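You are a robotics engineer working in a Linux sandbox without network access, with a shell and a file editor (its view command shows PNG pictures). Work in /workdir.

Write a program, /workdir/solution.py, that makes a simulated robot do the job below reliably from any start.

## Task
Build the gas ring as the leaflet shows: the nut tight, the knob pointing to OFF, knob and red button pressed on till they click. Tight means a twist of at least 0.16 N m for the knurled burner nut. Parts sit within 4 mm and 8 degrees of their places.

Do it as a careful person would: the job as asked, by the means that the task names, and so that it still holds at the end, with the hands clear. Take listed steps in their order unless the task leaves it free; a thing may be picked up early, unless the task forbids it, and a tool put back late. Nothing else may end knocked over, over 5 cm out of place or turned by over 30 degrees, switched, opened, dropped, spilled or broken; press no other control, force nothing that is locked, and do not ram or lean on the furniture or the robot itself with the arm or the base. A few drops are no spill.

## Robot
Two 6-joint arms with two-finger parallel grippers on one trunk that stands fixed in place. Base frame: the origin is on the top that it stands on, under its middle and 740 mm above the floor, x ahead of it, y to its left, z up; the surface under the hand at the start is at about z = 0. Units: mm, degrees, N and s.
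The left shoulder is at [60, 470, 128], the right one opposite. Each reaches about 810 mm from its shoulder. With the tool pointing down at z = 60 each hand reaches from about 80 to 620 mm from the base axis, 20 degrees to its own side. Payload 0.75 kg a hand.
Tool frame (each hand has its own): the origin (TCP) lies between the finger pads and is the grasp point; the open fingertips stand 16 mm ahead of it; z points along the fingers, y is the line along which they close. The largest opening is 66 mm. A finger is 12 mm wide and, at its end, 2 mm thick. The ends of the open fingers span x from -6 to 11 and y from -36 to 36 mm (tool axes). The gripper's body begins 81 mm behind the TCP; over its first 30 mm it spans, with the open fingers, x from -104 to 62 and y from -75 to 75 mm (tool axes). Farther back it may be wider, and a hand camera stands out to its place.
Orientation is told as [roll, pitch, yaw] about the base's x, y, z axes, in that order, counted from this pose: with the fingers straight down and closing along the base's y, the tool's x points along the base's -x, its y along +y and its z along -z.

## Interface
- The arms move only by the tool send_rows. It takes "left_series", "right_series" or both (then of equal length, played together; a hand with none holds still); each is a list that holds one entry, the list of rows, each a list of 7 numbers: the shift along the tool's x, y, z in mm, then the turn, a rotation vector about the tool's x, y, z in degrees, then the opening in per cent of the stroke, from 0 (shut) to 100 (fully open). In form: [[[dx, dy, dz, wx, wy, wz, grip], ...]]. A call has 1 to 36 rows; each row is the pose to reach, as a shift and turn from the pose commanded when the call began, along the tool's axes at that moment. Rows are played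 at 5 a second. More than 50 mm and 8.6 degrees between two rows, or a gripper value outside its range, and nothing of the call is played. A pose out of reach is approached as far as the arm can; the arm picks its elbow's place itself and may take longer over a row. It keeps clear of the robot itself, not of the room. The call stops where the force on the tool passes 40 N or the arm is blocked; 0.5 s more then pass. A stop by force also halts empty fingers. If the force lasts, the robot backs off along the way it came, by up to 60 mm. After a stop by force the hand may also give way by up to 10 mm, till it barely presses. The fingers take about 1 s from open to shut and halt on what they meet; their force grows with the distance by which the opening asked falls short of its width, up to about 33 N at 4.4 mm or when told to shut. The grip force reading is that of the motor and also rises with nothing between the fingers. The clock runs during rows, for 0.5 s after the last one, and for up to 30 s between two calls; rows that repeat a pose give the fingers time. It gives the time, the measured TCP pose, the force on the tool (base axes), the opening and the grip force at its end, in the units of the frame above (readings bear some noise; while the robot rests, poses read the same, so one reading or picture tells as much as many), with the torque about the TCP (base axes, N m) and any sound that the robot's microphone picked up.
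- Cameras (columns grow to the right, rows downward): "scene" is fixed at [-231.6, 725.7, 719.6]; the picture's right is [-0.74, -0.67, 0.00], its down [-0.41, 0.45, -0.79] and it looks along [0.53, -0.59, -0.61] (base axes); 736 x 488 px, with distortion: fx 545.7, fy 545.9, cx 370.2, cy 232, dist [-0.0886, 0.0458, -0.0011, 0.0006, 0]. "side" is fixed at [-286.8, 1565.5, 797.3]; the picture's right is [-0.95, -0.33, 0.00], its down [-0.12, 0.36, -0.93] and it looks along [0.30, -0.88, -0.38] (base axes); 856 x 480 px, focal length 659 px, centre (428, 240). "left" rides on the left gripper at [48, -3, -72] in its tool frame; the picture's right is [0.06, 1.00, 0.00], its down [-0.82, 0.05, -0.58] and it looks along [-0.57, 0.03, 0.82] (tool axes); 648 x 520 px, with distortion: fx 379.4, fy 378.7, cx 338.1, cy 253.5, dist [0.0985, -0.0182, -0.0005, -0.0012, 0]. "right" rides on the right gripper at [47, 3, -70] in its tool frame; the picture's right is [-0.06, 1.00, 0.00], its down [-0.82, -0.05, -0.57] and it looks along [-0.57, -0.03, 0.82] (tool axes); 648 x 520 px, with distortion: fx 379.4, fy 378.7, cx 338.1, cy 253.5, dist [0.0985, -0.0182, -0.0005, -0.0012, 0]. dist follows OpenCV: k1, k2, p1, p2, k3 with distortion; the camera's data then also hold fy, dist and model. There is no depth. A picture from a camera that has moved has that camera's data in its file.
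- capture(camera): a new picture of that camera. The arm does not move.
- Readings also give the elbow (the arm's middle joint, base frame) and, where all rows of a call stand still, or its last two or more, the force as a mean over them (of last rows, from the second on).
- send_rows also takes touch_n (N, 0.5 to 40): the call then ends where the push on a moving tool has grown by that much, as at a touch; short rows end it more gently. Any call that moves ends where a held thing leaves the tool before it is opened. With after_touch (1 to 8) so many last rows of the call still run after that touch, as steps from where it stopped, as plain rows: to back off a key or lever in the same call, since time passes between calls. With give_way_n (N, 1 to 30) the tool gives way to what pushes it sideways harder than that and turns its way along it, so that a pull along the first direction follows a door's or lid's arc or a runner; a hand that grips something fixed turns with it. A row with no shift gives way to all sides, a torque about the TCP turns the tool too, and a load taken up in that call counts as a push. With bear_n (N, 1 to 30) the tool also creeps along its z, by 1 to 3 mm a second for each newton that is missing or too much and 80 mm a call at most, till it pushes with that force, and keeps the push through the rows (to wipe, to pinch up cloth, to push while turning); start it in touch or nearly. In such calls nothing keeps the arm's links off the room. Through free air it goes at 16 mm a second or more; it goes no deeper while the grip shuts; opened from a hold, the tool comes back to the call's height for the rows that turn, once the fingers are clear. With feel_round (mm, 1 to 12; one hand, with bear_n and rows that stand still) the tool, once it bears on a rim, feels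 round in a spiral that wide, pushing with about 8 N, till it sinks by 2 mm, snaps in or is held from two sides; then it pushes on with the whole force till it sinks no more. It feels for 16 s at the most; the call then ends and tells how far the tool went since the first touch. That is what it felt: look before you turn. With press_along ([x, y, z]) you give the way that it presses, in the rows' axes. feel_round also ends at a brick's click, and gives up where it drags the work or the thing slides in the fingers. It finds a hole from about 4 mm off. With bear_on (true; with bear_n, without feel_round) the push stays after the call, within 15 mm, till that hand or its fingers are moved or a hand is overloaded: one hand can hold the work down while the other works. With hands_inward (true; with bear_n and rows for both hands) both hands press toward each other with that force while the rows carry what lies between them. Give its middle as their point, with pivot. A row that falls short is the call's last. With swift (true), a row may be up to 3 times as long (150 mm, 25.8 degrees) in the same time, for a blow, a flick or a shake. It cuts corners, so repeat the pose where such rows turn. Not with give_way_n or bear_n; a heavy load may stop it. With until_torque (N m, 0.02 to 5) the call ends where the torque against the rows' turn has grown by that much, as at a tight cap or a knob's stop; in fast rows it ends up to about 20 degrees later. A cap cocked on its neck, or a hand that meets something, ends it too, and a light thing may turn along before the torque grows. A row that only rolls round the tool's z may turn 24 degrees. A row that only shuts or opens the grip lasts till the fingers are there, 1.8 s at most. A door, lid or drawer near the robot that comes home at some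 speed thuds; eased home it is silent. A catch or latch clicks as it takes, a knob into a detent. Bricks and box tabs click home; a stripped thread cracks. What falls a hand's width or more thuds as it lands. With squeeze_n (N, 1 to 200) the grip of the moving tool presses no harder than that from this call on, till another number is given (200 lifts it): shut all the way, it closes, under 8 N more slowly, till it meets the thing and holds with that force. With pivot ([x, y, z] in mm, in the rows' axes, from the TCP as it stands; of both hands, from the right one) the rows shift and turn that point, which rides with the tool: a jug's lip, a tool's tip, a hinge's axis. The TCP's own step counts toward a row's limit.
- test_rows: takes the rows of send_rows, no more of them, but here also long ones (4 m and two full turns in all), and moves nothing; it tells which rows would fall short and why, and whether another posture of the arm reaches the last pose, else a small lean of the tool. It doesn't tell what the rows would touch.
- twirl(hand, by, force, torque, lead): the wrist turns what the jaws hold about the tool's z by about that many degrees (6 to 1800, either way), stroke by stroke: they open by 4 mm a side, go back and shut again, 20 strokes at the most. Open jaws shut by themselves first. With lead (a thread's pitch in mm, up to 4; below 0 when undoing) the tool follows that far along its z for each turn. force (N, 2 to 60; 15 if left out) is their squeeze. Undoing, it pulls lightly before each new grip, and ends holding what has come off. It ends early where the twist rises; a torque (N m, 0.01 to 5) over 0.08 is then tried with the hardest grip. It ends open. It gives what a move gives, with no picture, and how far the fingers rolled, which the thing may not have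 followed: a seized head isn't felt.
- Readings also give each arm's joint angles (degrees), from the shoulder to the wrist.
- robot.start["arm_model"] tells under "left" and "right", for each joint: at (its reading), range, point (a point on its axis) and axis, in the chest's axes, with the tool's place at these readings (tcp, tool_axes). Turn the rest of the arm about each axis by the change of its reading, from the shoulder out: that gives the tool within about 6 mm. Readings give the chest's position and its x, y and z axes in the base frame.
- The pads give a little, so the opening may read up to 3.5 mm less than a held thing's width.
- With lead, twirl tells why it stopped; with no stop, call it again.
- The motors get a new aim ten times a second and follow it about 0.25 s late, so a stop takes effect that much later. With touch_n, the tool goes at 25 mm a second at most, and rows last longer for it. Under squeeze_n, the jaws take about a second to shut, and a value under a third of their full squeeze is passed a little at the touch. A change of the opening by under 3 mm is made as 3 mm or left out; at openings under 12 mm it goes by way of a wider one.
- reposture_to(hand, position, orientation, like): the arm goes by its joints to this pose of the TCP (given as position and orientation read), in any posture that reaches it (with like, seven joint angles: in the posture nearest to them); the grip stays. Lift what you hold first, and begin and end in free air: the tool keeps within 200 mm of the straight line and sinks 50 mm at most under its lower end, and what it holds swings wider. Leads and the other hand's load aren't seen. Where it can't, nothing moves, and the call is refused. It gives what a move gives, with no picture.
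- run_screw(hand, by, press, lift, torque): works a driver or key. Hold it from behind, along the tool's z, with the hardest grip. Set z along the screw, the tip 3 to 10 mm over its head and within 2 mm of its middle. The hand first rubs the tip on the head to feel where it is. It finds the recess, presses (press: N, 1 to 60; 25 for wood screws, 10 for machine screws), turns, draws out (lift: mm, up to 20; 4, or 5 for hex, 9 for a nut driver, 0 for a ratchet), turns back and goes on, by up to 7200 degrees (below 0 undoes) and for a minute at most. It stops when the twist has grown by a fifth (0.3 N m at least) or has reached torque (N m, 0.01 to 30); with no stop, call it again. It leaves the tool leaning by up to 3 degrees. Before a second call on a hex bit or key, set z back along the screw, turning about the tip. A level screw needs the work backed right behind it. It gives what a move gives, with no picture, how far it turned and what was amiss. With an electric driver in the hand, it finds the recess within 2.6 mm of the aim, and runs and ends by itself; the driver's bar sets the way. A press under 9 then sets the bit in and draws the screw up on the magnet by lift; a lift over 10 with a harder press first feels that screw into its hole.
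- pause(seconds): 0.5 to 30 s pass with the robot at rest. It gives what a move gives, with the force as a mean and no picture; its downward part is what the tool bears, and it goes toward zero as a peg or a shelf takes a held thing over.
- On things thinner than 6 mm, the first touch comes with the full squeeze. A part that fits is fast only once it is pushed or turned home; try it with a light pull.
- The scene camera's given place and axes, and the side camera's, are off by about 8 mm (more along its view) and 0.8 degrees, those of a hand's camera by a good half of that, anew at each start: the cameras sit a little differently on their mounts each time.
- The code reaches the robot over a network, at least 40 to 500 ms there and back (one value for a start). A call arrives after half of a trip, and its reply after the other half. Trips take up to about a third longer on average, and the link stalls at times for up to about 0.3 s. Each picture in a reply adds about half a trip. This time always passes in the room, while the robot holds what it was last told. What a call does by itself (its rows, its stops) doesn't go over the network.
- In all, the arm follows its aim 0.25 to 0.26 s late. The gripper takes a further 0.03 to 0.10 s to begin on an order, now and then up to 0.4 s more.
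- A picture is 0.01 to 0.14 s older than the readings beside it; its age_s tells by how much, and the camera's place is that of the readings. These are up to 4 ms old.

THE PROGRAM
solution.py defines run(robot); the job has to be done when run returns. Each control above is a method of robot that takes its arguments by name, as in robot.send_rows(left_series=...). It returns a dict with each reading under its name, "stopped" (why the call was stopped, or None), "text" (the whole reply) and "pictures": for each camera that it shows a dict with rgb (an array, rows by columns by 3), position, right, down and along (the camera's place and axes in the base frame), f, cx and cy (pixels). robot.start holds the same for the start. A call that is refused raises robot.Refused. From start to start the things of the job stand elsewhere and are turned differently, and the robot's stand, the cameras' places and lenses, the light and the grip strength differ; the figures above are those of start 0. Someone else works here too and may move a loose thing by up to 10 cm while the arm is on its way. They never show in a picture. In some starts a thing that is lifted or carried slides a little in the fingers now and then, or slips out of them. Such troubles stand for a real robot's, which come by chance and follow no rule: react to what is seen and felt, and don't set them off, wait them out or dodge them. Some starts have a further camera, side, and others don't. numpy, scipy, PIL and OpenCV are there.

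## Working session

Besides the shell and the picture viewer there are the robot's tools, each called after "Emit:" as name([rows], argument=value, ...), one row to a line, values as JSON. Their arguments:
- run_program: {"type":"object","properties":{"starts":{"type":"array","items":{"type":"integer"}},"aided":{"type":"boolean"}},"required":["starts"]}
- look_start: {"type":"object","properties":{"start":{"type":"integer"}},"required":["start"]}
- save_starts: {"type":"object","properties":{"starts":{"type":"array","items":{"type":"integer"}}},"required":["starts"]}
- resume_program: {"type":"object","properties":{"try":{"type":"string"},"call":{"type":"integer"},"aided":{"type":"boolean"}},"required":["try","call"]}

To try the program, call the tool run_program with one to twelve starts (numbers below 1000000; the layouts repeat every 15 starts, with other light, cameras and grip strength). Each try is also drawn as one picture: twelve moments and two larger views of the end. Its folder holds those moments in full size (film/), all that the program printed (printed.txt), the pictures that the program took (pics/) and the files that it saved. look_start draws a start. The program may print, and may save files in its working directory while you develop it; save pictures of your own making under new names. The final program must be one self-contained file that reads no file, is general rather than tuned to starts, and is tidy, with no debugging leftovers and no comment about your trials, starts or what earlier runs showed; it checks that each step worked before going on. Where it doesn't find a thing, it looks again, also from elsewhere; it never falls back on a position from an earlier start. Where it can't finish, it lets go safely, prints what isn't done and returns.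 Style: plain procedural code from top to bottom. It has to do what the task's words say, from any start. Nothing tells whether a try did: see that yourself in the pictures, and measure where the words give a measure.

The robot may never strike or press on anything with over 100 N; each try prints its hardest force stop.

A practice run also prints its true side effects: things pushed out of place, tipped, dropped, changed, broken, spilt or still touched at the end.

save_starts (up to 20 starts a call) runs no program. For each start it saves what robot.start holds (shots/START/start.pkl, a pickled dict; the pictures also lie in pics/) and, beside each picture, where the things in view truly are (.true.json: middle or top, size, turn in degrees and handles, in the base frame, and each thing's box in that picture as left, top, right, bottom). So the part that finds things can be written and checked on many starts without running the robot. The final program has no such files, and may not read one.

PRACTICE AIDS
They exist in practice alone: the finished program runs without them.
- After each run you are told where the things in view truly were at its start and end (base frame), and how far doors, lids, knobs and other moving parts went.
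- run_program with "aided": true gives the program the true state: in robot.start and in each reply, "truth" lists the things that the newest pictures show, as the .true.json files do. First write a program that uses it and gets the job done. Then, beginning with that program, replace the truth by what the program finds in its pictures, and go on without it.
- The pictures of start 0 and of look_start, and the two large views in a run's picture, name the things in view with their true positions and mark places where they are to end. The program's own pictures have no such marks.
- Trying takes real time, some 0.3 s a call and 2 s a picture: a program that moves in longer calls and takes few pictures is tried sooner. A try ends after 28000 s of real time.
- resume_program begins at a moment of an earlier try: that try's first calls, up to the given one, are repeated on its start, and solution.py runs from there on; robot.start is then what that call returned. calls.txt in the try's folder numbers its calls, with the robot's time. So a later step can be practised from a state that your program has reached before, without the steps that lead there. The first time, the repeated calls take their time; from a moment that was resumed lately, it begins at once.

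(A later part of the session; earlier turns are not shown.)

```bash
cd /workdir; cat src/3_arms.py src/4_vision.py
```

```text
# ---------------------------------------------------------------- arms

SHOULDER = {"left": np.array([60.0, 470, 128]), "right": np.array([60.0, -470, 128])}
UPPER_ARM, FOREARM, WRIST_TO_TCP = (60.0, 0, 300), 300.0, 199.7
JOINT_LOW, JOINT_HIGH = np.array([-165, -98, 26, -150, 10, -168]), np.array([165, 66, 172, 150, 121, 168])
PLAY = np.array([0.14, 0.95, 0.35, 0.14, 0.2, 0.17])  # about how far each joint trails its command
MOST_SAG = np.array([0.4, 2.2, 1.5, 0.8, 1.0, 0.5])  # and how far its weight may pull it off
FINGERS_DOWN = pitch(180)
STROKE = 66.0


def side_of(hand):
    return 1 if hand == "left" else -1


def forward(hand, q):
    elbow = yaw(q[0], SHOULDER[hand]) @ pitch(q[1]) @ pitch(q[2], UPPER_ARM)
    return elbow @ yaw(q[3], (0, 0, FOREARM)) @ pitch(q[4]) @ yaw(q[5]) @ rise(WRIST_TO_TCP)


def joints_for(hand, T):
    """Joint angles for one tool pose or a stack of them; beyond its reach the elbow is stretched."""
    wrist = T[..., :3, 3] - T[..., :3, 2] * WRIST_TO_TCP - SHOULDER[hand]
    upper, crook = norm(UPPER_ARM), np.arctan2(UPPER_ARM[0], UPPER_ARM[2])
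    waist = np.arctan2(wrist[..., 1], wrist[..., 0])
    bend = np.arccos(np.clip(((wrist ** 2).sum(-1) - upper ** 2 - FOREARM ** 2) / (2 * upper * FOREARM), -1, 1))
    lean = (np.arctan2(norm(wrist[..., :2], axis=-1), wrist[..., 2])
            - np.arctan2(FOREARM * np.sin(bend), upper + FOREARM * np.cos(bend)))
    forearm = Rotation.from_euler("ZY", np.stack([waist, lean + bend], -1)).as_matrix()
    M = forearm.swapaxes(-1, -2) @ T[..., :3, :3]
    return np.degrees(np.stack([waist, lean - crook, bend + crook, np.arctan2(M[..., 1, 2], M[..., 0, 2]),
                                np.arccos(np.clip(M[..., 2, 2], -1, 1)), np.arctan2(M[..., 2, 1], -M[..., 2, 0])], -1))


def joint_room(hand, T):
    """Degrees left to the nearest joint limit at true tool poses; below zero they are out of reach."""
    q = joints_for(hand, T) - job.arms[hand].offsets
    return np.minimum(q - JOINT_LOW, JOINT_HIGH - q).min(-1)


def tool(hand):
    """Where the tool truly is."""
    arm = job.arms[hand]
    return forward(hand, arm.joints + arm.offsets)


def take_readings(reply):
    for hand, arm in job.arms.items():
        arm.read = pose(reply[hand + "_position"])
        arm.read[:3, :3] = Rotation.from_euler("xyz", reply[hand + "_orientation"], degrees=True).as_matrix()
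        arm.read = arm.read @ FINGERS_DOWN
        arm.joints = joints_for(hand, arm.read)
        arm.width = reply[hand + "_grip_width"]
        arm.force = np.array(reply[hand + "_wrist_force"])
    return reply


def rows_for(hand, commands):
    arm = job.arms[hand]
    origin, turn, rows = inv(forward(hand, arm.command)), np.zeros(3), []
    for step in [origin @ forward(hand, q) for q in commands]:
        short = turn_of(step)
        turn = min(short, short * (1 - 360 / max(norm(short), 1e-6)), key=lambda way: norm(way - turn))
        rows.append([*map(float, step[:3, 3]), *map(float, turn), 100 * arm.opening / STROKE])
    return rows


def send(hand, commands, opening=None, **options):
    """Plays commanded joint angles as rows. Returns the reply, with `done` if all of them were played."""
    arm = job.arms[hand]
    arm.opening = arm.opening if opening is None else float(np.clip(opening, 0, STROKE))
    for first in range(0, len(commands), 18):
        chunk = commands[first:first + 18]
        reply = take_readings(job.robot.send_rows(**{hand + "_series": [rows_for(hand, chunk)]}, **options))
        reply["done"] = not reply["stopped"] and "out of reach" not in reply["text"]
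        arm.command = chunk[-1] if reply["done"] and "bear_n" not in options else arm.joints
        if not reply["done"]:
            break
    return reply


def follow(hand, path, opening=None, free=True, **options):
    """Moves through true joint angles. Friction makes each joint trail its command, so it is commanded ahead by the
    lag that it last showed when turning that way; a move through free air brings these lags up to date."""
    arm = job.arms[hand]
    start, lag, ways = arm.joints, arm.command - arm.joints, np.zeros(6)
    path, commands = np.array(path) - arm.offsets, []
    turned_up = lag > arm.lags.mean(0)
    for before, q in zip([start, *path], path):
        turning = np.abs(q - before) > 0.03
        ways = np.where(turning, np.sign(q - before), ways)
        lag = np.where(turning, np.where(ways > 0, *arm.lags), lag)
        commands.append(q + lag)
    reply = send(hand, commands + commands[-1:] * 2, opening, **options)
    if free and reply["done"]:
        miss = (path[-1] - arm.joints) * np.abs(ways)
        usual = np.clip(miss, -PLAY - 0.3, PLAY + 0.3)
        reversed_nearby = ((ways > 0) != turned_up) & (np.abs(path - start).max() < 8)
        play = np.clip(np.ptp(arm.lags, axis=0) / 2 + 0.2 * ways * usual * reversed_nearby, 0.5 * PLAY, 1.6 * PLAY)
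        shown = np.where(ways > 0, *arm.lags) + miss - 0.35 * usual
        sag = np.where(ways == 0, arm.lags.mean(0), shown - ways * play)
        arm.lags = np.clip(sag, -MOST_SAG, MOST_SAG) + np.outer((1, -1), play)
        arm.command = arm.command - sag + arm.lags.mean(0)
    return reply


def line(hand, start, end, pace):
    """Joint angles along a straight line, at most `pace` mm apart."""
    step = step_between(start, end)
    count = int(max(norm(step[:3]) / pace, norm(step[3:]) / 6)) + 1
    return [joints_for(hand, nudge(start, step * (k + 1) / count)) for k in range(count)]


def move(hand, T, pace=20, opening=None, **options):
    return follow(hand, line(hand, tool(hand), T, pace), opening, **options)


def settle(hand, T, within=0.5):
    """Moves to T and corrects until the tool is over it; a small error in height is left alone."""
    for attempt in range(7):
        miss = step_between(T, tool(hand))
        if norm(miss[:2]) < within * (1 + attempt / 4) and abs(miss[2]) < 1.5 and norm(miss[3:]) < 0.7:
            return True
        if not move(hand, rise(miss[2] - 0.3 if abs(miss[2]) < 1.2 else 0) @ T, 6)["done"]:
            return False
    return norm(step_between(T, tool(hand))[:3]) < 3


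def grip(hand, opening, **options):
    """Opens or shuts the fingers and returns the width that they reach."""
    send(hand, [job.arms[hand].command] * 3, opening, **options)
    return job.arms[hand].width


def swing(hand, start, end, height):
    """Tool poses along a move by the joints that rises to at least `height` between its ends."""
    q0, q1 = joints_for(hand, start), joints_for(hand, end)
    count = 2
    while True:
        even = np.linspace(0, 1, count + 1)
        shares = (even + even ** 2 * (3 - 2 * even)) / 2
        poses = np.array([forward(hand, q0 + (q1 - q0) * share) for share in shares])
        ramps = np.minimum(start[2, 3] + 700 * shares, end[2, 3] + 700 * (1 - shares))
        poses[:, 2, 3] = np.maximum(poses[:, 2, 3], np.minimum(ramps, height))
        steps = np.array([step_between(A, B) for A, B in zip(poses, poses[1:])])
        excess = max(norm(steps[:, :3], axis=1).max() / 32, norm(steps[:, 3:], axis=1).max() / 6.5)
        if excess <= 1:
            return poses[1:]
        count = int(count * excess) + 1
# ---------------------------------------------------------------- pictures

# A tone is (warmth, greenness, brightness), counted from the mat's own tone. Each colour is a few clusters of tones,
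# given by their mean and their spread.
COLOURS = {
    "mat": [(0.0, 0.0, 0.1, 0.04, 0.015, 0.45), (0.05, 0.01, -0.5, 0.07, 0.025, 0.5)],
    "wood": [(0.24, -0.1, 0.85, 0.12, 0.03, 0.17), (0.38, -0.125, 0.45, 0.09, 0.02, 0.22),
             (0.5, -0.1, 0.2, 0.07, 0.02, 0.25), (0.62, -0.09, -0.15, 0.08, 0.02, 0.3),
             (0.8, -0.06, -0.7, 0.12, 0.03, 0.4)],
    "blue": [(-0.53, -0.1, -0.2, 0.12, 0.025, 0.45), (-0.69, -0.07, -0.4, 0.08, 0.02, 0.35),
             (-0.65, -0.02, -0.9, 0.24, 0.03, 0.5)],
    "grey": [(-0.09, -0.13, -0.25, 0.06, 0.015, 0.45), (0.05, -0.125, -0.9, 0.11, 0.022, 0.5)],
    "black": [(-0.09, -0.17, -0.9, 0.06, 0.02, 0.55), (0.03, -0.15, -1.3, 0.1, 0.04, 0.4),
              (0.05, -0.17, -2.0, 0.2, 0.04, 0.5)],
    "rust": [(0.25, -0.16, -0.45, 0.08, 0.015, 0.4), (0.26, -0.15, -1.1, 0.1, 0.025, 0.5)],
    "brass": [(0.8, 0.16, 0.3, 0.2, 0.05, 0.4), (1.2, 0.22, -0.3, 0.15, 0.04, 0.4), (1.35, 0.32, -0.9, 0.37, 0.12, 0.5)],
    "red": [(0.6, -0.37, 0.0, 0.28, 0.07, 0.7), (1.05, -0.58, -0.2, 0.21, 0.08, 0.4),
            (1.47, -0.7, -0.5, 0.2, 0.05, 0.4), (1.5, -0.54, -1.1, 0.26, 0.08, 0.5)],
    "white": [(0.01, -0.13, 0.7, 0.09, 0.02, 0.25), (0.15, -0.115, 0.25, 0.1, 0.015, 0.4)],
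    "steel": [(0.01, -0.14, 0.3, 0.08, 0.02, 0.5), (0.2, -0.12, -0.35, 0.11, 0.02, 0.5)],
}
GROUNDS = ("mat", "wood", "blue")
TONE_LOW, TONE_STEP, TONE_COUNT = np.array([-1.5, -0.8, -2.6]), np.array([0.03, 0.015, 0.15]), (128, 96, 26)


def colour_tables():
    """For each colour and each cell of the tone space, how surely that tone shows the colour; the last entry
    stands for burnt-out pixels."""
    cells = TONE_LOW + TONE_STEP * (np.indices(TONE_COUNT).reshape(3, -1).T + 0.5)
    density = {colour: sum(np.exp(-0.5 * np.square((cells - c[:3]) / c[3:]).sum(1)) / np.prod(c[3:])
                           for c in clusters) / len(clusters) for colour, clusters in COLOURS.items()}
    weight = {colour: 1 if colour in GROUNDS else 0.1 for colour in COLOURS}
    total = sum(weight[colour] * density[colour] for colour in COLOURS) + 0.3
    burnt_out = {"white": 0.5, "wood": 0.6, "steel": 0.5}
    return {colour: np.float32(np.r_[own / (total + (1 - weight[colour]) * own), burnt_out.get(colour, 0)])
            for colour, own in density.items()}


COLOUR_TABLES = colour_tables()


def tones_of(rgb):
    red, green, blue = cv2.split(np.log(cv2.GaussianBlur(rgb.astype(np.float32), (0, 0), 1.0) + 4))
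    return cv2.merge([red - blue, green - (red + blue) / 2, (red + green + blue) / 3])


def mat_tone(tones):
    """The colour of the mat in a picture, or None if little of it shows."""
    sample = tones[::3, ::3].reshape(-1, 3)
    green = sample[(np.abs(sample[:, 0] - 0.1) < 0.25) & (np.abs(sample[:, 1] - 0.17) < 0.07) & (sample[:, 2] > 3.5)]
    return np.median(green, axis=0) if len(green) > 0.04 * len(sample) else None


def tone_cells(tones):
    cells = np.moveaxis(((tones - TONE_LOW) / TONE_STEP).astype(np.int32), -1, 0)
    return np.ravel_multi_index(cells, TONE_COUNT, mode="clip").astype(np.int32)


def camera_of(shot):
    arm = job.arms[shot.hand]
    return forward(shot.hand, shot.joints + arm.offsets) @ arm.mount


def finger_mask(shot):
    mask = np.zeros(shot.image.shape[:2], np.uint8)
    to_camera = inv(job.arms[shot.hand].mount)
    for _, vertices, faces in finger_solids(shot.width, base=True):
        pixels = project(shot.lens, apply(to_camera, surface_points(vertices[faces], 8)))
        cv2.fillConvexPoly(mask, cv2.convexHull(np.clip(pixels, -3000, 3000).astype(np.int32)), 1)
    return cv2.dilate(mask, np.ones((7, 7), np.uint8)) > 0


def look(hand):
    arm = job.arms[hand]
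    picture = job.robot.capture(camera=hand)["pictures"][hand]
    lens = SimpleNamespace(fx=picture["f"], fy=picture.get("fy", picture["f"]), cx=picture["cx"], cy=picture["cy"],
                           dist=np.array(picture.get("dist", np.zeros(5)), float))
    if arm.mount is None:
        given = pose(picture["position"])
        given[:3, :3] = Rotation.from_matrix(np.c_[picture["right"], picture["down"], picture["along"]]).as_matrix()
        arm.mount = arm.given_mount = inv(arm.read) @ given
    tones = tones_of(picture["rgb"])
    tone = mat_tone(tones)
    if tone is not None:
        arm.tones.append(tone)
    shot = SimpleNamespace(hand=hand, lens=lens, joints=arm.joints, width=arm.width,
                           image=cv2.GaussianBlur(picture["rgb"], (0, 0), 0.6),
                           cells=tone_cells(tones - np.median(arm.tones or [(0.08, 0.16, 4.7)], axis=0)))
    shot.cells[shot.image.min(2) > 225] = -1
    shot.blocked = finger_mask(shot)
    return shot


def likeness(shot, colour):
    """For each pixel, from 0 to 1, how surely it shows this colour."""
    return COLOUR_TABLES[colour][shot.cells]


def in_picture(shot, points):
    """Which points, given in the camera's axes, lie in the picture and not behind the fingers."""
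    pixels = np.round(project(shot.lens, points)).astype(int)
    size = np.array(shot.blocked.shape[::-1])
    inside = (pixels > 3).all(1) & (pixels < size - 4).all(1) & (norm(points[:, :2], axis=1) < 1.3 * points[:, 2])
    inside[inside] = ~shot.blocked[pixels[inside, 1], pixels[inside, 0]]
    return inside


def hidden(mesh, M, points):
    """Which points lie behind a mesh; M and the points are in the camera's axes."""
    quads, normals = apply(M, mesh.vertices)[mesh.faces], mesh.normals @ M[:3, :3].T
    distance = (quads[:, 0] * normals).sum(1)
    facing = (distance < 0) & (quads[:, :, 2].min(1) > 5)
    quads, normals, distance = quads[facing], normals[facing], distance[facing]
    ranges = norm(points, axis=1)
    rays = points / ranges[:, None]
    through = np.ones((len(points), len(quads)), bool)
    for k in range(4):
        through &= rays @ np.cross(quads[:, k], quads[:, (k + 1) % 4]).T <= 1e-9
    i, j = np.nonzero(through)
    behind = np.zeros(len(points), bool)
    behind[i[distance[j] / np.minimum((rays[i] * normals[j]).sum(1), -1e-9) < ranges[i] - 0.6]] = True
    return behind


def visible_edges(shot, mesh, M, screens=()):
    """Points along the edges of a mesh that show in the shot, with their pixels and outward normals."""
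    vertices = apply(M, mesh.vertices)
    front = (vertices[mesh.faces[:, 0]] * (mesh.normals @ M[:3, :3].T)).sum(1) < 0
    a, b, face, twin = mesh.edges.T
    rim = front[face] != front[twin]
    shown = np.nonzero((rim | mesh.sharp & front[face]) & (np.maximum(vertices[a, 2], vertices[b, 2]) > 15))[0]
    ranges = np.maximum(norm(vertices[a[shown]] + vertices[b[shown]], axis=1) / 2, 40)
    lengths = norm(vertices[a[shown]] - vertices[b[shown]], axis=1) * shot.lens.fx / ranges
    ends = np.r_[0, np.cumsum(lengths)]
    along = np.arange(0.5, ends[-1], np.clip(ends[-1] / 900, 2.5, 7))
    k = np.searchsorted(ends, along) - 1
    edge, share = shown[k], (along - ends[k]) / lengths[k]
    runs = mesh.vertices[b[edge]] - mesh.vertices[a[edge]]
    points = mesh.vertices[a[edge]] + runs * share[:, None]
    keep = in_picture(shot, apply(M, points))
    for screen, S in [(mesh, M), *screens]:
        keep[keep] = ~hidden(screen, S, apply(M, points[keep]))
    edge, points, runs = edge[keep], points[keep], runs[keep]
    pixels = project(shot.lens, apply(M, points))
    runs = project(shot.lens, apply(M, points + 0.1 * runs / norm(runs, axis=1, keepdims=True))) - pixels
    runs *= (np.where(front[face[edge]], 1, -1) / (norm(runs, axis=1) + 1e-9))[:, None]
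    return SimpleNamespace(points=points, pixels=pixels, normals=np.c_[-runs[:, 1], runs[:, 0]], rim=rim[edge],
                           colours=mesh.colours[np.where(front[face[edge]], face[edge], twin[edge])])


def slopes(image, edges, reach):
    """How an image changes along the normals of edge points, at each half pixel within reach."""
    offsets = np.arange(-reach - 1.5, reach + 1.6, 0.5)
    total = 0
    for side in (-1.5, 0, 1.5):
        centres = edges.pixels + side * edges.normals[:, ::-1] * (1, -1)
        grid = (centres[:, None] + edges.normals[:, None] * offsets[:, None]).astype(np.float32)
        total = total + np.float32(cv2.remap(image, grid, None, cv2.INTER_LINEAR, borderMode=cv2.BORDER_REPLICATE))
    return offsets[2:-2], (total[:, 4:] + total[:, 3:-1] - total[:, 1:-3] - total[:, :-4]) / 6


def match_edges(shot, mesh, M, reach, screens=()):
    """Finds the picture's edge near each edge point. A long reach takes only rims, by their colour."""
    edges = visible_edges(shot, mesh, M, screens)
    edges.found, edges.offsets = np.zeros(len(edges.points), bool), np.zeros(len(edges.points))
    if len(edges.points) == 0:
        return edges
    offsets, change = slopes(shot.image, edges, reach)
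    strength = norm(change, axis=2)
    if reach > 6:
        strength[:] = 0
        for colour in set(edges.colours[edges.rim]) & set(COLOURS):
            own = edges.rim & (edges.colours == colour)
            strength[own] = -30 * slopes(likeness(shot, colour), edges, reach)[1][own]
    before, middle, after = strength[:, :-2], strength[:, 1:-1], strength[:, 2:]
    peaks = np.where((middle >= before) & (middle > after) & (middle > 4), middle, 0)
    best = (np.sqrt(peaks) * np.exp(-(offsets[1:-1] / reach) ** 2)).argmax(1)
    before, middle, after, peak = (v[np.arange(len(best)), best] for v in (before, middle, after, peaks))
    edges.found = peak > 0
    edges.offsets = offsets[1:-1][best] + 0.25 * (before - after) / np.minimum(before - 2 * middle + after, -1e-6)
    return edges


def fit(terms, spread, reaches, start=None):
    """Fits meshes to pictures. Each term is (shot, mesh, place, screens): place(x) gives the mesh's pose in the
    camera's axes for the unknowns x, which are expected within `spread` of zero. Returns x and, for each term,
    the share of its edge points that meet an edge of the picture, and their number."""
    spread = np.array(spread, float)
    x = np.zeros(len(spread)) if start is None else np.array(start, float)
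    for reach in reaches:
        rows, misses, weights, agreement = [], [], [], []
        for shot, mesh, place, screens in terms:
            M = place(x)
            edges = match_edges(shot, mesh, M, reach, screens)
            agreement.append((np.sum(edges.found & (np.abs(edges.offsets) < 1.2)) / max(len(edges.found), 1),
                              len(edges.found)))
            points, pixels, normals = (v[edges.found] for v in (edges.points, edges.pixels, edges.normals))
            moved = np.array([apply(place(x + step), points) for step in 0.01 * np.eye(len(x))])
            rows.append(((project(shot.lens, moved) - pixels) * normals).sum(2).T / 0.01)
            misses.append(edges.offsets[edges.found])
            weights.append(np.full(len(points), min(0.4, 60 / max(len(points), 1)) * (3 / max(reach, 3))))
        rows, misses, weights = np.concatenate(rows), np.concatenate(misses), np.concatenate(weights)
        step = np.zeros(len(x))
        for scale in np.array([1, 0.5, 0.3, 0.25, 0.25, 0.25]) * reach:
            weighted = rows.T * (weights / (1 + ((rows @ step - misses) / scale) ** 2))
            step = np.linalg.solve(weighted @ rows + np.diag(spread ** -2), weighted @ misses - x / spread ** 2)
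        x = x + step
    return x, np.array(agreement)


def match_colours(shot, mesh, T, span):
    """Slides the mesh's coloured silhouette over the picture by up to `span` pixels. Returns the pixel of its
    centre where it fits best, the area in square mm that speaks for it less that against it, and its whole area."""
    M = inv(camera_of(shot)) @ T
    vertices, centre = apply(M, mesh.vertices), apply(M, mesh.centre)
    pixels = np.clip(project(shot.lens, vertices), -300, np.array(shot.blocked.shape[::-1]) + 300)
    corner = np.floor(pixels.min(0)).astype(int)
    size = (np.ceil((pixels.max(0) - corner) / 2) + 1).astype(int)
    names, labels = np.unique(mesh.colours, return_inverse=True)
    quads, canvas = vertices[mesh.faces], np.zeros(size[::-1], np.uint8)
    front = np.nonzero((quads[:, 0] * (mesh.normals @ M[:3, :3].T)).sum(1) < 0)[0]
    polygons = np.round((pixels - corner) * 8).astype(np.int32)[mesh.faces]
    for k in front[np.argsort(-norm(quads[front].mean(1), axis=1) + 100 * mesh.painted[front])]:
        cv2.fillConvexPoly(canvas, polygons[k], int(labels[k]) + 1, shift=4)
    wanted = [corner[k] - span + 2 * np.arange(size[k] + span) for k in (1, 0)]
    window = np.ix_(*(np.clip(wanted[k], 0, shot.blocked.shape[k] - 1) for k in (0, 1)))
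    shown = ~shot.blocked[window] & (window[0] == wanted[0][:, None]) & (window[1] == wanted[1])
    votes = sum(cv2.matchTemplate((2 * COLOUR_TABLES[colour][shot.cells[window]] - 1) * shown,
                                  np.float32(canvas == label + 1), cv2.TM_CCORR)
                for label, colour in enumerate(names) if colour in COLOURS)
    shift = 2 * np.array(np.unravel_index(votes.argmax(), votes.shape))[::-1] - span
    cell = (2 * centre[2] / shot.lens.fx) ** 2
    return project(shot.lens, centre) + shift, votes.max() * cell, np.count_nonzero(canvas) * cell


def slide_to_colours(shots, mesh, T, span, height_spread=1.0):
    """T shifted to where the shots show the mesh's colours, and how much of them it covers."""
    centre = apply(T, mesh.centre)
    normal = np.diag([1e-4, 1e-4, height_spread ** -2])
    target, total = normal @ centre, 0
    for shot in shots:
        camera = camera_of(shot)
        reach = int(span * shot.lens.fx / norm(centre - camera[:3, 3]) / 2) * 2
        pixel, votes, area = match_colours(shot, mesh, T, reach)
        ray = on_plane(shot.lens, camera, pixel, 0)[0] - camera[:3, 3]
        across = (np.eye(3) - np.outer(ray, ray) / ray.dot(ray)) * np.clip(votes / area, 0.01, 1) ** 2
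        normal, target, total = normal + across, target + across @ camera[:3, 3], total + votes
    return pose(np.linalg.solve(normal, target) - centre) @ T, total / len(shots)
```

```bash
cd /workdir; cat src/5_room.py src/6_survey.py src/7_parts.py
```

```text
# ---------------------------------------------------------------- keeping clear

class Unfinished(Exception):
    """The job cannot go on."""


def column(x, y, radius, height):
    return lathe("other", [(radius, 0), (radius, height), (0, height)], 16, pose((x, y, 0)))


ROBOT = shape(column(0, 0, 48, 55), column(0, 0, 25, 400), *[column(x, y, radius, height) for x, y, _ in SHOULDER.values()
                                                             for radius, height in [(100, 25), (62, 150)]])
MAT_BORDER = MAT.cloud[(np.abs(MAT.cloud[:, :2]) > (145, 395)).any(1) & (MAT.cloud[:, 2] > -1)]
HAND_CORNERS = np.array([*itertools.product((-104, 66), (-75, 75), (-81, -200)), (70, 0, -58)], float)


def off_the_mat(points):
    """How far points lie outside the mat along its x and its y; below zero is inside."""
    return np.abs(apply(inv(job.mat), points)[..., :2]) - MAT.vertices[:, :2].max(0)


def above_ground(points):
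    """How high points are over the mat or the table."""
    return points[..., 2] - (MAT_TOP if job.mat is None else np.where(off_the_mat(points).max(-1) < 0, MAT_TOP, 0))


def obstacles(but=None):
    """Points on everything that stands on the table, but for one part."""
    clouds = [ROBOT.cloud[::5], *job.scenery]
    clouds += [apply(job.stand, STAND.cloud)] if job.stand is not None else []
    clouds += [apply(part.pose, part.kind.mesh.cloud) for part in job.parts if part is not but and not part.held]
    return np.concatenate(clouds)


def clearance(T, opening, cloud):
    """About how far the hand at pose T stays from the cloud's points and from the table, up to 40 mm."""
    x, y, z = inv(T)[:3, :3] @ (cloud - T[:3, 3]).T
    near = (z < 56) & (z > -240) & (np.abs(x + 17) < 127) & (np.abs(y) < 115)
    x, y, z, half = x[near], np.abs(y[near]), z[near], opening / 2
    back = np.clip((16 - z) / 50, 0, 1)
    finger = np.maximum.reduce([z - 16, -36 - z, 0.93 * (-1.4 - 18 * back - x), x - 8.6 - 9.5 * back,
                                half + 5 * back - y, 0.9 * (y - half - 2 - 24 * back)])
    base = np.maximum.reduce([z + 34, -81 - z, -21 - x, x - 36, y - half - 42])
    camera = np.maximum.reduce([z + 58, -110 - z, 30 - x, x - 70, y - 25])
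    body = np.maximum.reduce([z + 81, -200 - z, -104 - x, x - 62, y - 75])
    tips = [(a, b, 16) for a in (-1.4, 8.6) for b in (-half - 2, half + 2)]
    lowest = above_ground(apply(T, np.r_[HAND_CORNERS, tips])).min()
    return min(np.minimum.reduce([finger, base, camera, body]).min(initial=40), lowest)


def accepted(hand, poses):
    """Whether the robot finds that the hand can go through these poses without meeting the robot's own body."""
    arm = job.arms[hand]
    picked = np.array(poses)[np.unique(np.linspace(0, len(poses) - 1, 36).astype(int))]
    rows = rows_for(hand, joints_for(hand, picked) - arm.offsets)
    return "would fall short" not in job.robot.test_rows(**{hand + "_series": [rows]})["text"]


def way_to(hand, T):
    """Tool poses along the lowest way to T that keeps the hand and its load clear of everything, or None."""
    arm, start, cloud = job.arms[hand], tool(hand), obstacles()
    tree = cKDTree(cloud) if arm.load else None

    def room(P):
        gap = clearance(P, arm.opening, cloud)
        if arm.load:
            carried = apply(P @ arm.grasp, arm.load.kind.mesh.cloud[::4])
            gap = min(gap, tree.query(carried, distance_upper_bound=40)[0].min(), above_ground(carried).min())
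        return gap

    needed = min(15, room(start) - 2, room(T) - 2)
    lowest = min(start[2, 3], T[2, 3])
    for height in np.arange(lowest, max(lowest + 1, 300), 20):
        poses = swing(hand, start, T, height)
        if joint_room(hand, poses).min() > -4 and all(room(P) >= needed for P in poses) and accepted(hand, poses):
            return poses
    return None


def home(hand):
    return yaw(-15 * side_of(hand), (300, side_of(hand) * 480, 240)) @ FINGERS_DOWN


def go(hand, T):
    """Takes the hand to T, by way of a high pose on its own side if there is no straight way."""
    for stop in (None, home(hand)):
        if stop is not None and (poses := way_to(hand, stop)) is not None:
            follow(hand, joints_for(hand, poses))
        if (poses := way_to(hand, T)) is not None:
            return follow(hand, joints_for(hand, poses))["done"]
    return False


def travel(hand, T):
    """Like go, after the other hand has made room."""
    other = HANDS[1 - HANDS.index(hand)]
    if norm(tool(other)[:3, 3] - home(other)[:3, 3]) > 40 and not go(other, home(other)):
        raise Unfinished(f"the {other} hand cannot make room")
    return go(hand, T)
# ---------------------------------------------------------------- calibration and survey

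GRID = np.stack(np.meshgrid(np.arange(-150, 700, 3.0), np.arange(-680, 680, 3.0), indexing="ij"), -1)
SIGHT_LINE = pose((48, 0, -72)) @ pitch(-18)  # from the hand camera past the fingertips, in the tool's axes
ARM_SPREAD = [2.5, 1.2, 1.2, 4, 2.5, 4] + [4, 4, 8, 0.5, 0.5, 0.5]  # joint offsets, then the camera's seat
CALIBRATION_SPREAD = np.array(ARM_SPREAD * 2 + [1e4] * 6)
STAND_VIEWS = [(0, 300, -10, 22), (0, 280, 45, 25), (-110, 230, 60, 18), (-120, 190, 0, 18), (-80, 240, -60, 18),
               (0, 280, -50, 22), (0, 290, 0, 48)]  # (x on the stand, distance, bearing, slant)
TABLE_VIEWS = [(330, 200, 390, 0, 15), (450, 370, 400, 0, 15), (250, 430, 400, 0, 10), (110, 310, 390, 20, 8),
               (150, 170, 380, 0, 12)]  # (x, y on the hand's own side, distance, bearing, slant)


def viewpoint(hand, target, distance, turn=0.0, slant=18.0):
    """The tool pose whose camera looks at the target from a distance, slanted away from the shoulder."""
    facing = yaw(bearing(target - SHOULDER[hand]) + turn, target) @ pitch(-slant) @ FINGERS_DOWN
    return facing @ rise(-distance) @ inv(SIGHT_LINE)


def view(hand, target, distance, turn=0.0, slant=18.0):
    """Takes a picture of the target from the nearest viewpoint that can be reached, or returns None."""
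    choices = itertools.product((0, 10, 20, -10, 30), (0, 25, -25, 50, -50), (0, -30, 40))
    for more_slant, more_turn, farther in sorted(choices, key=lambda c: norm(np.array(c) / (10, 25, 30))):
        T = viewpoint(hand, np.array(target, float), distance + farther, turn + more_turn, slant + more_slant)
        if joint_room(hand, T) > 0 and clearance(T, job.arms[hand].opening, obstacles()) > 15 and travel(hand, T):
            return look(hand)
    return None


def top_view(shots, colour, height):
    """A map over GRID of how surely the level plane at that height has the colour; NaN where no shot sees it."""
    points = np.concatenate([GRID, np.full(GRID.shape[:2] + (1,), height)], -1).reshape(-1, 3)
    total, weights = np.zeros(len(points)), np.zeros(len(points))
    for shot in shots:
        local = apply(inv(camera_of(shot)), points)
        seen = in_picture(shot, local)
        column, row = np.round(project(shot.lens, local[seen])).astype(int).T
        weight = (300 / norm(local[seen], axis=1)) ** 4
        total[seen] += weight * likeness(shot, colour)[row, column]
        weights[seen] += weight
    return np.where(weights > 0.02, total / (weights + 1e-9), np.nan).reshape(GRID.shape[:2])


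def patches(mask, join=1):
    """The connected patches of a mask over GRID as arrays of points, largest first."""
    count, labels = cv2.connectedComponents(cv2.dilate(np.uint8(mask), np.ones((join, join), np.uint8)))
    return sorted((GRID[mask & (labels == k)] for k in range(1, count)), key=len, reverse=True)


def sight_stand(shot, guesses):
    """The stand's pose in the camera's axes, searched around the guesses, or None."""
    T = max((slide_to_colours([shot], STAND, guess, 70) for guess in guesses), key=lambda found: found[1])[0]
    to_camera = inv(camera_of(shot))
    best = (0.55, None)
    for turn in (0, 4, -4):
        def place(x):
            return to_camera @ nudge(T @ yaw(turn), x, (0, 0, 50))
        x, agreement = fit([(shot, STAND, place, ())], [15, 15, 15, 5, 5, 5], (24, 16, 12, 8, 8, 5, 4, 3, 3))
        if agreement[0, 0] > best[0] and agreement[0, 1] > 150:
            best = (agreement[0, 0], place(x))
        if best[0] > 0.72:
            break
    return best[1]


def find_stand(hand):
    """Looks over the table until the stand is found. Returns the shot and the stand's pose in its camera's axes."""
    for x, y, turn in [(290, 30, 0), (290, 30, 30), (300, 200, 0), (420, 50, 0), (170, 50, 0), (300, -120, 0)]:
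        shot = view(hand, (x, side_of(hand) * y, 60), 380, side_of(hand) * turn, 25)
        blue = patches(top_view([shot], "blue", 60) > 0.5, 3) if shot else []
        if blue and len(blue[0]) > 500:
            centre = np.r_[cv2.minEnclosingCircle(np.float32(blue[0]))[0], MAT_TOP]
            M = sight_stand(shot, [yaw(angle, centre) for angle in range(0, 360, 10)])
            if M is not None:
                return shot, M
    raise Unfinished("the stand was not found")


def adopt(x):
    """Takes x as the calibration: both arms' errors, then the places of the stand and the mat."""
    for arm, errors in zip(job.arms.values(), x[:24].reshape(2, 12)):
        arm.offsets, arm.mount = errors[:6], arm.given_mount @ pose(errors[6:9], errors[9:])
    job.stand, job.mat = (yaw(angle, (px, py, MAT_TOP)) for px, py, angle in x[24:].reshape(2, 3))
    job.calibration = x


def calibrate_roughly(sightings):
    """Makes the calibration agree with the stand's poses as the cameras saw them."""
    def misses(x):
        adopt(x)
        steps = [step_between(M @ rise(150), inv(camera_of(shot)) @ job.stand @ rise(150)) for shot, M in sightings]
        return np.r_[np.ravel(np.array(steps) / (0.7, 0.7, 0.7, 0.2, 0.2, 0.2)), x / CALIBRATION_SPREAD]
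    adopt(least_squares(misses, job.calibration, loss="soft_l1", f_scale=2, max_nfev=12,
                        x_scale=np.minimum(CALIBRATION_SPREAD, 5)).x)


def calibrate_finely(shots):
    """Makes the calibration agree with the edges of the stand, the mat and the fingers in all shots."""
    green = np.concatenate([patch for patch in patches(top_view(shots, "mat", MAT_TOP) > 0.6) if len(patch) > 300])
    middle, size, angle = cv2.minAreaRect(np.float32(green))
    x = np.r_[job.calibration[:27], middle, (angle + (0 if size[0] < size[1] else 90) + 90) % 180 - 90]
    adopt(x)

    def placing(shot, name):
        def place(step):
            adopt(x + step)
            return inv(camera_of(shot)) @ getattr(job, name) if name else inv(job.arms[shot.hand].mount)
        return place

    terms = [(shot, STAND, placing(shot, "stand"), ()) for shot in shots]
    terms += [(shot, MAT, placing(shot, "mat"), [(STAND, inv(camera_of(shot)) @ job.stand)]) for shot in shots]
    for hand in HANDS:
        for shot in [shot for shot in shots if shot.hand == hand][:3]:
            bare = SimpleNamespace(**{**vars(shot), "blocked": np.zeros_like(shot.blocked)})
            terms.append((bare, shape(*finger_solids(shot.width)), placing(shot, None), ()))
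    step, agreement = fit(terms, CALIBRATION_SPREAD, (20, 10, 6, 4, 3, 2))
    adopt(x + step)
    return agreement


def survey(hand):
    shots = [view(hand, (x, side_of(hand) * y, 10), distance, side_of(hand) * turn, slant)
             for x, y, distance, turn, slant in TABLE_VIEWS]
    return [shot for shot in shots if shot]


def calibrate():
    """Finds the errors of the arms' readings and of the cameras' seats, and where the stand and the mat are."""
    sightings, shots = [], []
    for hand in HANDS:
        sightings.append(find_stand(hand))
        if len(sightings) == 1:
            first = camera_of(sightings[0][0]) @ sightings[0][1]
            adopt(np.r_[np.zeros(24), first[:2, 3], bearing(first[:3, 0]), np.zeros(3)])
        calibrate_roughly(sightings)
        for along, distance, turn, slant in STAND_VIEWS:
            shot = view(hand, apply(job.stand, (along, 0, 45)), distance, side_of(hand) * turn, slant)
            M = sight_stand(shot, [job.stand]) if shot else None
            if M is not None:
                sightings.append((shot, M))
                calibrate_roughly(sightings)
        if sum(shot.hand == hand for shot, _ in sightings) < 4:
            raise Unfinished(f"the {hand} camera could not be calibrated")
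        shots += survey(hand)
    shots += [shot for shot, _ in sightings]
    calibrate_finely(shots)
    return shots
# ---------------------------------------------------------------- finding the parts

UPRIGHT, INVERTED, LYING = np.eye(4), pitch(180), pitch(90)
ON_ITS_SIDES = [pose(turn=(90, 0, 0)), pose(turn=(-90, 0, 0))]


def grasps(centre, spins, width, gap, tilts, beyond=(5, 2.5), ahead=3.0):
    """Ways to hold a part about a centre: the fingers close across `width`, along the part's y turned by a spin, and
    are tilted about that line; their tips reach `beyond` the centre. Shallow grasps cost more."""
    return [SimpleNamespace(pose=yaw(spin, centre) @ pitch(tilt) @ FINGERS_DOWN @ pose((-ahead, 0, reach - 16)),
                            width=width, opening=min(width + 2 * gap, STROKE), tilt=abs(tilt), cost=beyond[0] - reach)
            for spin in spins for tilt in tilts for reach in beyond]


def kind_of_part(name, mesh, colours, radii, symmetry, rests, grasps, seats, entry, steepest):
    """radii: the part's ring seen from above; symmetry: the turn after which it looks the same, 0 for any; seats:
    its places on the stand or the cross; entry: how far it goes in; steepest: the tilt of the hand allowed there."""
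    return SimpleNamespace(**locals())


ALL_ROUND = range(-180, 180, 5)
DRIP_RING = kind_of_part("drip ring", RING, ["steel"], (58, 104), 0, [UPRIGHT, INVERTED],
                         grasps((57.5, 0, 12), (90, 270), 3, 8, (-10, 0, 10), (6, 4)), [rise(49)], 23, 10)
BURNER_CROSS = kind_of_part("cross", CROSS, ["rust"], (0, 40), 90, [UPRIGHT, INVERTED],
                            grasps((0, 0, 10), [45], 52, 7, (-10, -5, 0, 5, 10), (6, 4)), [rise(36)], 34, 10)
BURNER_NUT = kind_of_part("nut", NUT, ["brass"], (0, 14), 0, [UPRIGHT, LYING, INVERTED],
                          grasps((0, 0, 9), [0], 28.4, 7, ALL_ROUND, (6, 4, 2), 0), [rise(56)], 15, 0)
BURNER_HEAD = kind_of_part("head", HEAD, ["grey", "black"], (0, 16), 0, [UPRIGHT, LYING, INVERTED],
                           grasps((0, 0, 21), [0], 30.6, 5, ALL_ROUND),
                           [pose(38 * heading(angle) + (0, 0, 8)) for angle in range(0, 360, 90)], 12, 25)
PAN_SUPPORT = kind_of_part("support", SUPPORT, ["black"], (0, 11), 360, [UPRIGHT] + ON_ITS_SIDES,
                           grasps((-2, 0, 35), (0, 180), 8.2, 8, range(-45, 50, 5), (7, 4)),
                           [yaw(angle) @ pose((123.3, 0, 58.6)) for angle in SOCKET_ANGLES], 21.4, 45)
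GAS_KNOB = kind_of_part("knob", KNOB, ["white"], (0, 16), 360, [UPRIGHT] + ON_ITS_SIDES + [INVERTED],
                        grasps((0, 0, 20), (0, 180), 11, 8, range(-30, 35, 5), (5, 3)), [pose((*KNOB_SPINDLE, 37.1))], 9, 20)
RED_BUTTON = kind_of_part("button", BUTTON, ["red"], (0, 10), 0, [UPRIGHT, LYING, INVERTED],
                          grasps((0, 0, 10), [0], 18.3, 7, ALL_ROUND), [pose((*BUTTON_SPINDLE, 37.1))], 9, 20)
KINDS = [DRIP_RING, BURNER_CROSS, BURNER_NUT, BURNER_HEAD, PAN_SUPPORT, GAS_KNOB, RED_BUTTON]  # in the leaflet's order


def set_down(mesh, turned, place):
    """The mesh, turned so, resting on the mat or the table with its centre over the place."""
    T = pose(np.r_[place[:2], 0] - apply(turned, mesh.centre)) @ turned
    return rise(-above_ground(apply(T, mesh.cloud)).min()) @ T


def resting_ways(kind, place):
    """The ways in which a part may lie at a place, as (rest, lean, turn) with the turn being the whole one."""
    leans = [np.eye(4)]
    outside = off_the_mat(np.r_[place[:2], 0])
    for axis in (0, 1):
        if abs(outside[axis]) < kind.radii[1] + 8 and outside[1 - axis] < 10:
            outward = job.mat[:3, axis] * np.sign((np.r_[place[:2], 0] - job.mat[:3, 3]) @ job.mat[:3, axis])
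            steepest = np.degrees(np.arctan2(MAT_TOP, 0.8 * kind.radii[1]))
            leans += [pose(turn=np.cross((0, 0, 1), outward) * steepest * share) for share in (0.55, 1)]
    for number, rest in enumerate(kind.rests):
        period = kind.symmetry if abs(rest[2, 2]) > 0.9 else 360
        for lean in leans if number == 0 else leans[:1]:
            yield [lean @ yaw(angle) @ rest for angle in np.arange(0, max(period, 1), 12)]


def screens_for(shot, but):
    """The things of known pose that may hide a part in a shot."""
    to_camera = inv(camera_of(shot))
    return [(STAND, to_camera @ job.stand)] + [(part.kind.mesh, to_camera @ part.pose) for part in job.parts
                                               if part.placed and part is not but]


def fit_part(kind, shots, T, spread, reaches=(10, 8, 5, 4, 3, 2.5), but=None):
    """Fits a part near T to the shots. Returns its pose, the share of its edges that agree, and the colour votes."""
    mesh = kind.mesh
    terms = [(shot, mesh, lambda x, M=inv(camera_of(shot)): M @ nudge(T, x, mesh.centre), screens_for(shot, but))
             for shot in shots]
    x, agreement = fit(terms, spread, reaches)
    T = nudge(T, x, mesh.centre)
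    votes, area = np.mean([match_colours(shot, mesh, T, 0)[1:] for shot in shots], axis=0)
    share = agreement[:, 0] @ agreement[:, 1] / (agreement[:, 1].sum() + 5)
    return SimpleNamespace(pose=T, agreement=share, votes=votes, fill=votes / area)


def measure(kind, shots, place, span=25, but=None):
    """The best pose of a part of this kind near a place, among all the ways it may lie, or None."""
    found = []
    for number, turns in enumerate(resting_ways(kind, place)):
        tries = [slide_to_colours(shots, kind.mesh, set_down(kind.mesh, turned, place), span, 8) for turned in turns]
        for T, votes in sorted(tries, key=lambda t: -t[1])[:3]:
            if votes > 0.7 * max([best.votes for best in found], default=0):
                found.append(fit_part(kind, shots, T, [5, 5, 4, 4, 4, 8], but=but))
                found[-1].bias = 0.05 * (number == 0)
    most = max([1.0] + [each.votes for each in found])
    best = max(found, key=lambda each: each.votes / most + each.agreement + each.bias, default=None)
    return best if best and best.agreement > 0.4 and best.fill > 0.15 else None


def best_shots(shots, point, count=3):
    """The nearest shots that show a point and its surroundings."""
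    around = np.array([point + 14 * heading(angle) for angle in range(0, 360, 90)])
    seeing = [shot for shot in shots if in_picture(shot, apply(inv(camera_of(shot)), around)).all()]
    return sorted(seeing, key=lambda shot: norm(camera_of(shot)[:3, 3] - point))[:count]


def likely_places(kind, shots, height):
    """Places where the shots show something of the kind's colour and size at that height, best first."""
    colour = np.nan_to_num(np.fmax.reduce([top_view(shots, name, height) for name in kind.colours]))
    inner, outer = kind.radii
    distance = 3 * norm(np.indices((81, 81)) - 40, axis=0)
    on, around = (distance >= inner) & (distance <= outer), (distance > outer + 3) & (distance < outer + 14)
    response = cv2.filter2D(np.float32(colour), -1, np.float32(on / on.sum() - 0.8 * around / around.sum()))
    peaks = (response == cv2.dilate(response, np.ones((9, 9), np.uint8))) & (response > 0.08) & job.table
    return [np.r_[place, height] for place in GRID[peaks][np.argsort(-response[peaks])]]


def taken(point, margin=6):
    """Whether a point lies on the stand or on a part whose pose is known."""
    clouds = [apply(job.stand, STAND.cloud)] + [apply(part.pose, part.kind.mesh.cloud) for part in job.parts]
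    return norm(np.concatenate(clouds) - point, axis=1).min() < margin


def take_stock(shots, kinds):
    """Adds the parts that the shots show to those that are known."""
    for kind in kinds:
        height = MAT_TOP / 2 + 0.8 * kind.mesh.vertices[:, 2].max()
        for place in likely_places(kind, shots, height)[:25]:
            if sum(part.kind is kind for part in job.parts) == len(kind.seats):
                break
            seeing = best_shots(shots, place)
            found = measure(kind, seeing, place, 45 if kind is PAN_SUPPORT else 15) if seeing and not taken(place, 14) else None
            if found and not any(norm(apply(found.pose, kind.mesh.centre) - apply(part.pose, part.kind.mesh.centre)) < 18 for part in job.parts):
                job.parts.append(SimpleNamespace(kind=kind, pose=found.pose, held=False, placed=False, found=found))


def map_table(shots):
    """Marks the free table top and enters the leaflet, the wall and the mat's holders as obstacles."""
    ground = np.nan_to_num(top_view(shots, "wood", 0)) + np.nan_to_num(top_view(shots, "mat", MAT_TOP))
    top = np.concatenate([patch for patch in patches(ground > 0.5) if len(patch) > 1000])
    near, far = np.percentile(top[:, 0], [0.2, 99.8])
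    job.table = (GRID[..., 0] > near) & (GRID[..., 0] < far)
    for x, y, radius in [(0, 0, 55)] + [(x, y, 108) for x, y, _ in SHOULDER.values()]:
        job.table &= norm(GRID - (x, y), axis=2) > radius
    job.scenery = [shape(block("other", far, far + 1, -700, 700, 0, 400)).cloud[::40],
                   apply(job.mat, np.r_[MAT_FITTINGS.cloud, MAT_BORDER])]
    behind = job.table & (off_the_mat(np.dstack([GRID, ground]))[..., 0] > 0) & (GRID[..., 0] > job.mat[0, 3])
    paper = patches(behind & (np.fmax(top_view(shots, "white", 0), top_view(shots, "steel", 0)) > 0.5) & (ground < 0.3))
    if paper and len(paper[0]) > 1500:
        foot = np.percentile(paper[0][:, 0], 0.5)
        sides = np.percentile(paper[0][paper[0][:, 0] < foot + 25, 1], [0, 100])
        job.scenery.append(shape(block("other", 0, 1, *sides, 0, 330, pitch(35, (foot, 0, 0)))).cloud[::8])
        job.table &= ~((GRID[..., 0] > foot) & (np.abs(GRID[..., 1] - sides.mean()) < np.ptp(sides) / 2 + 10))
```

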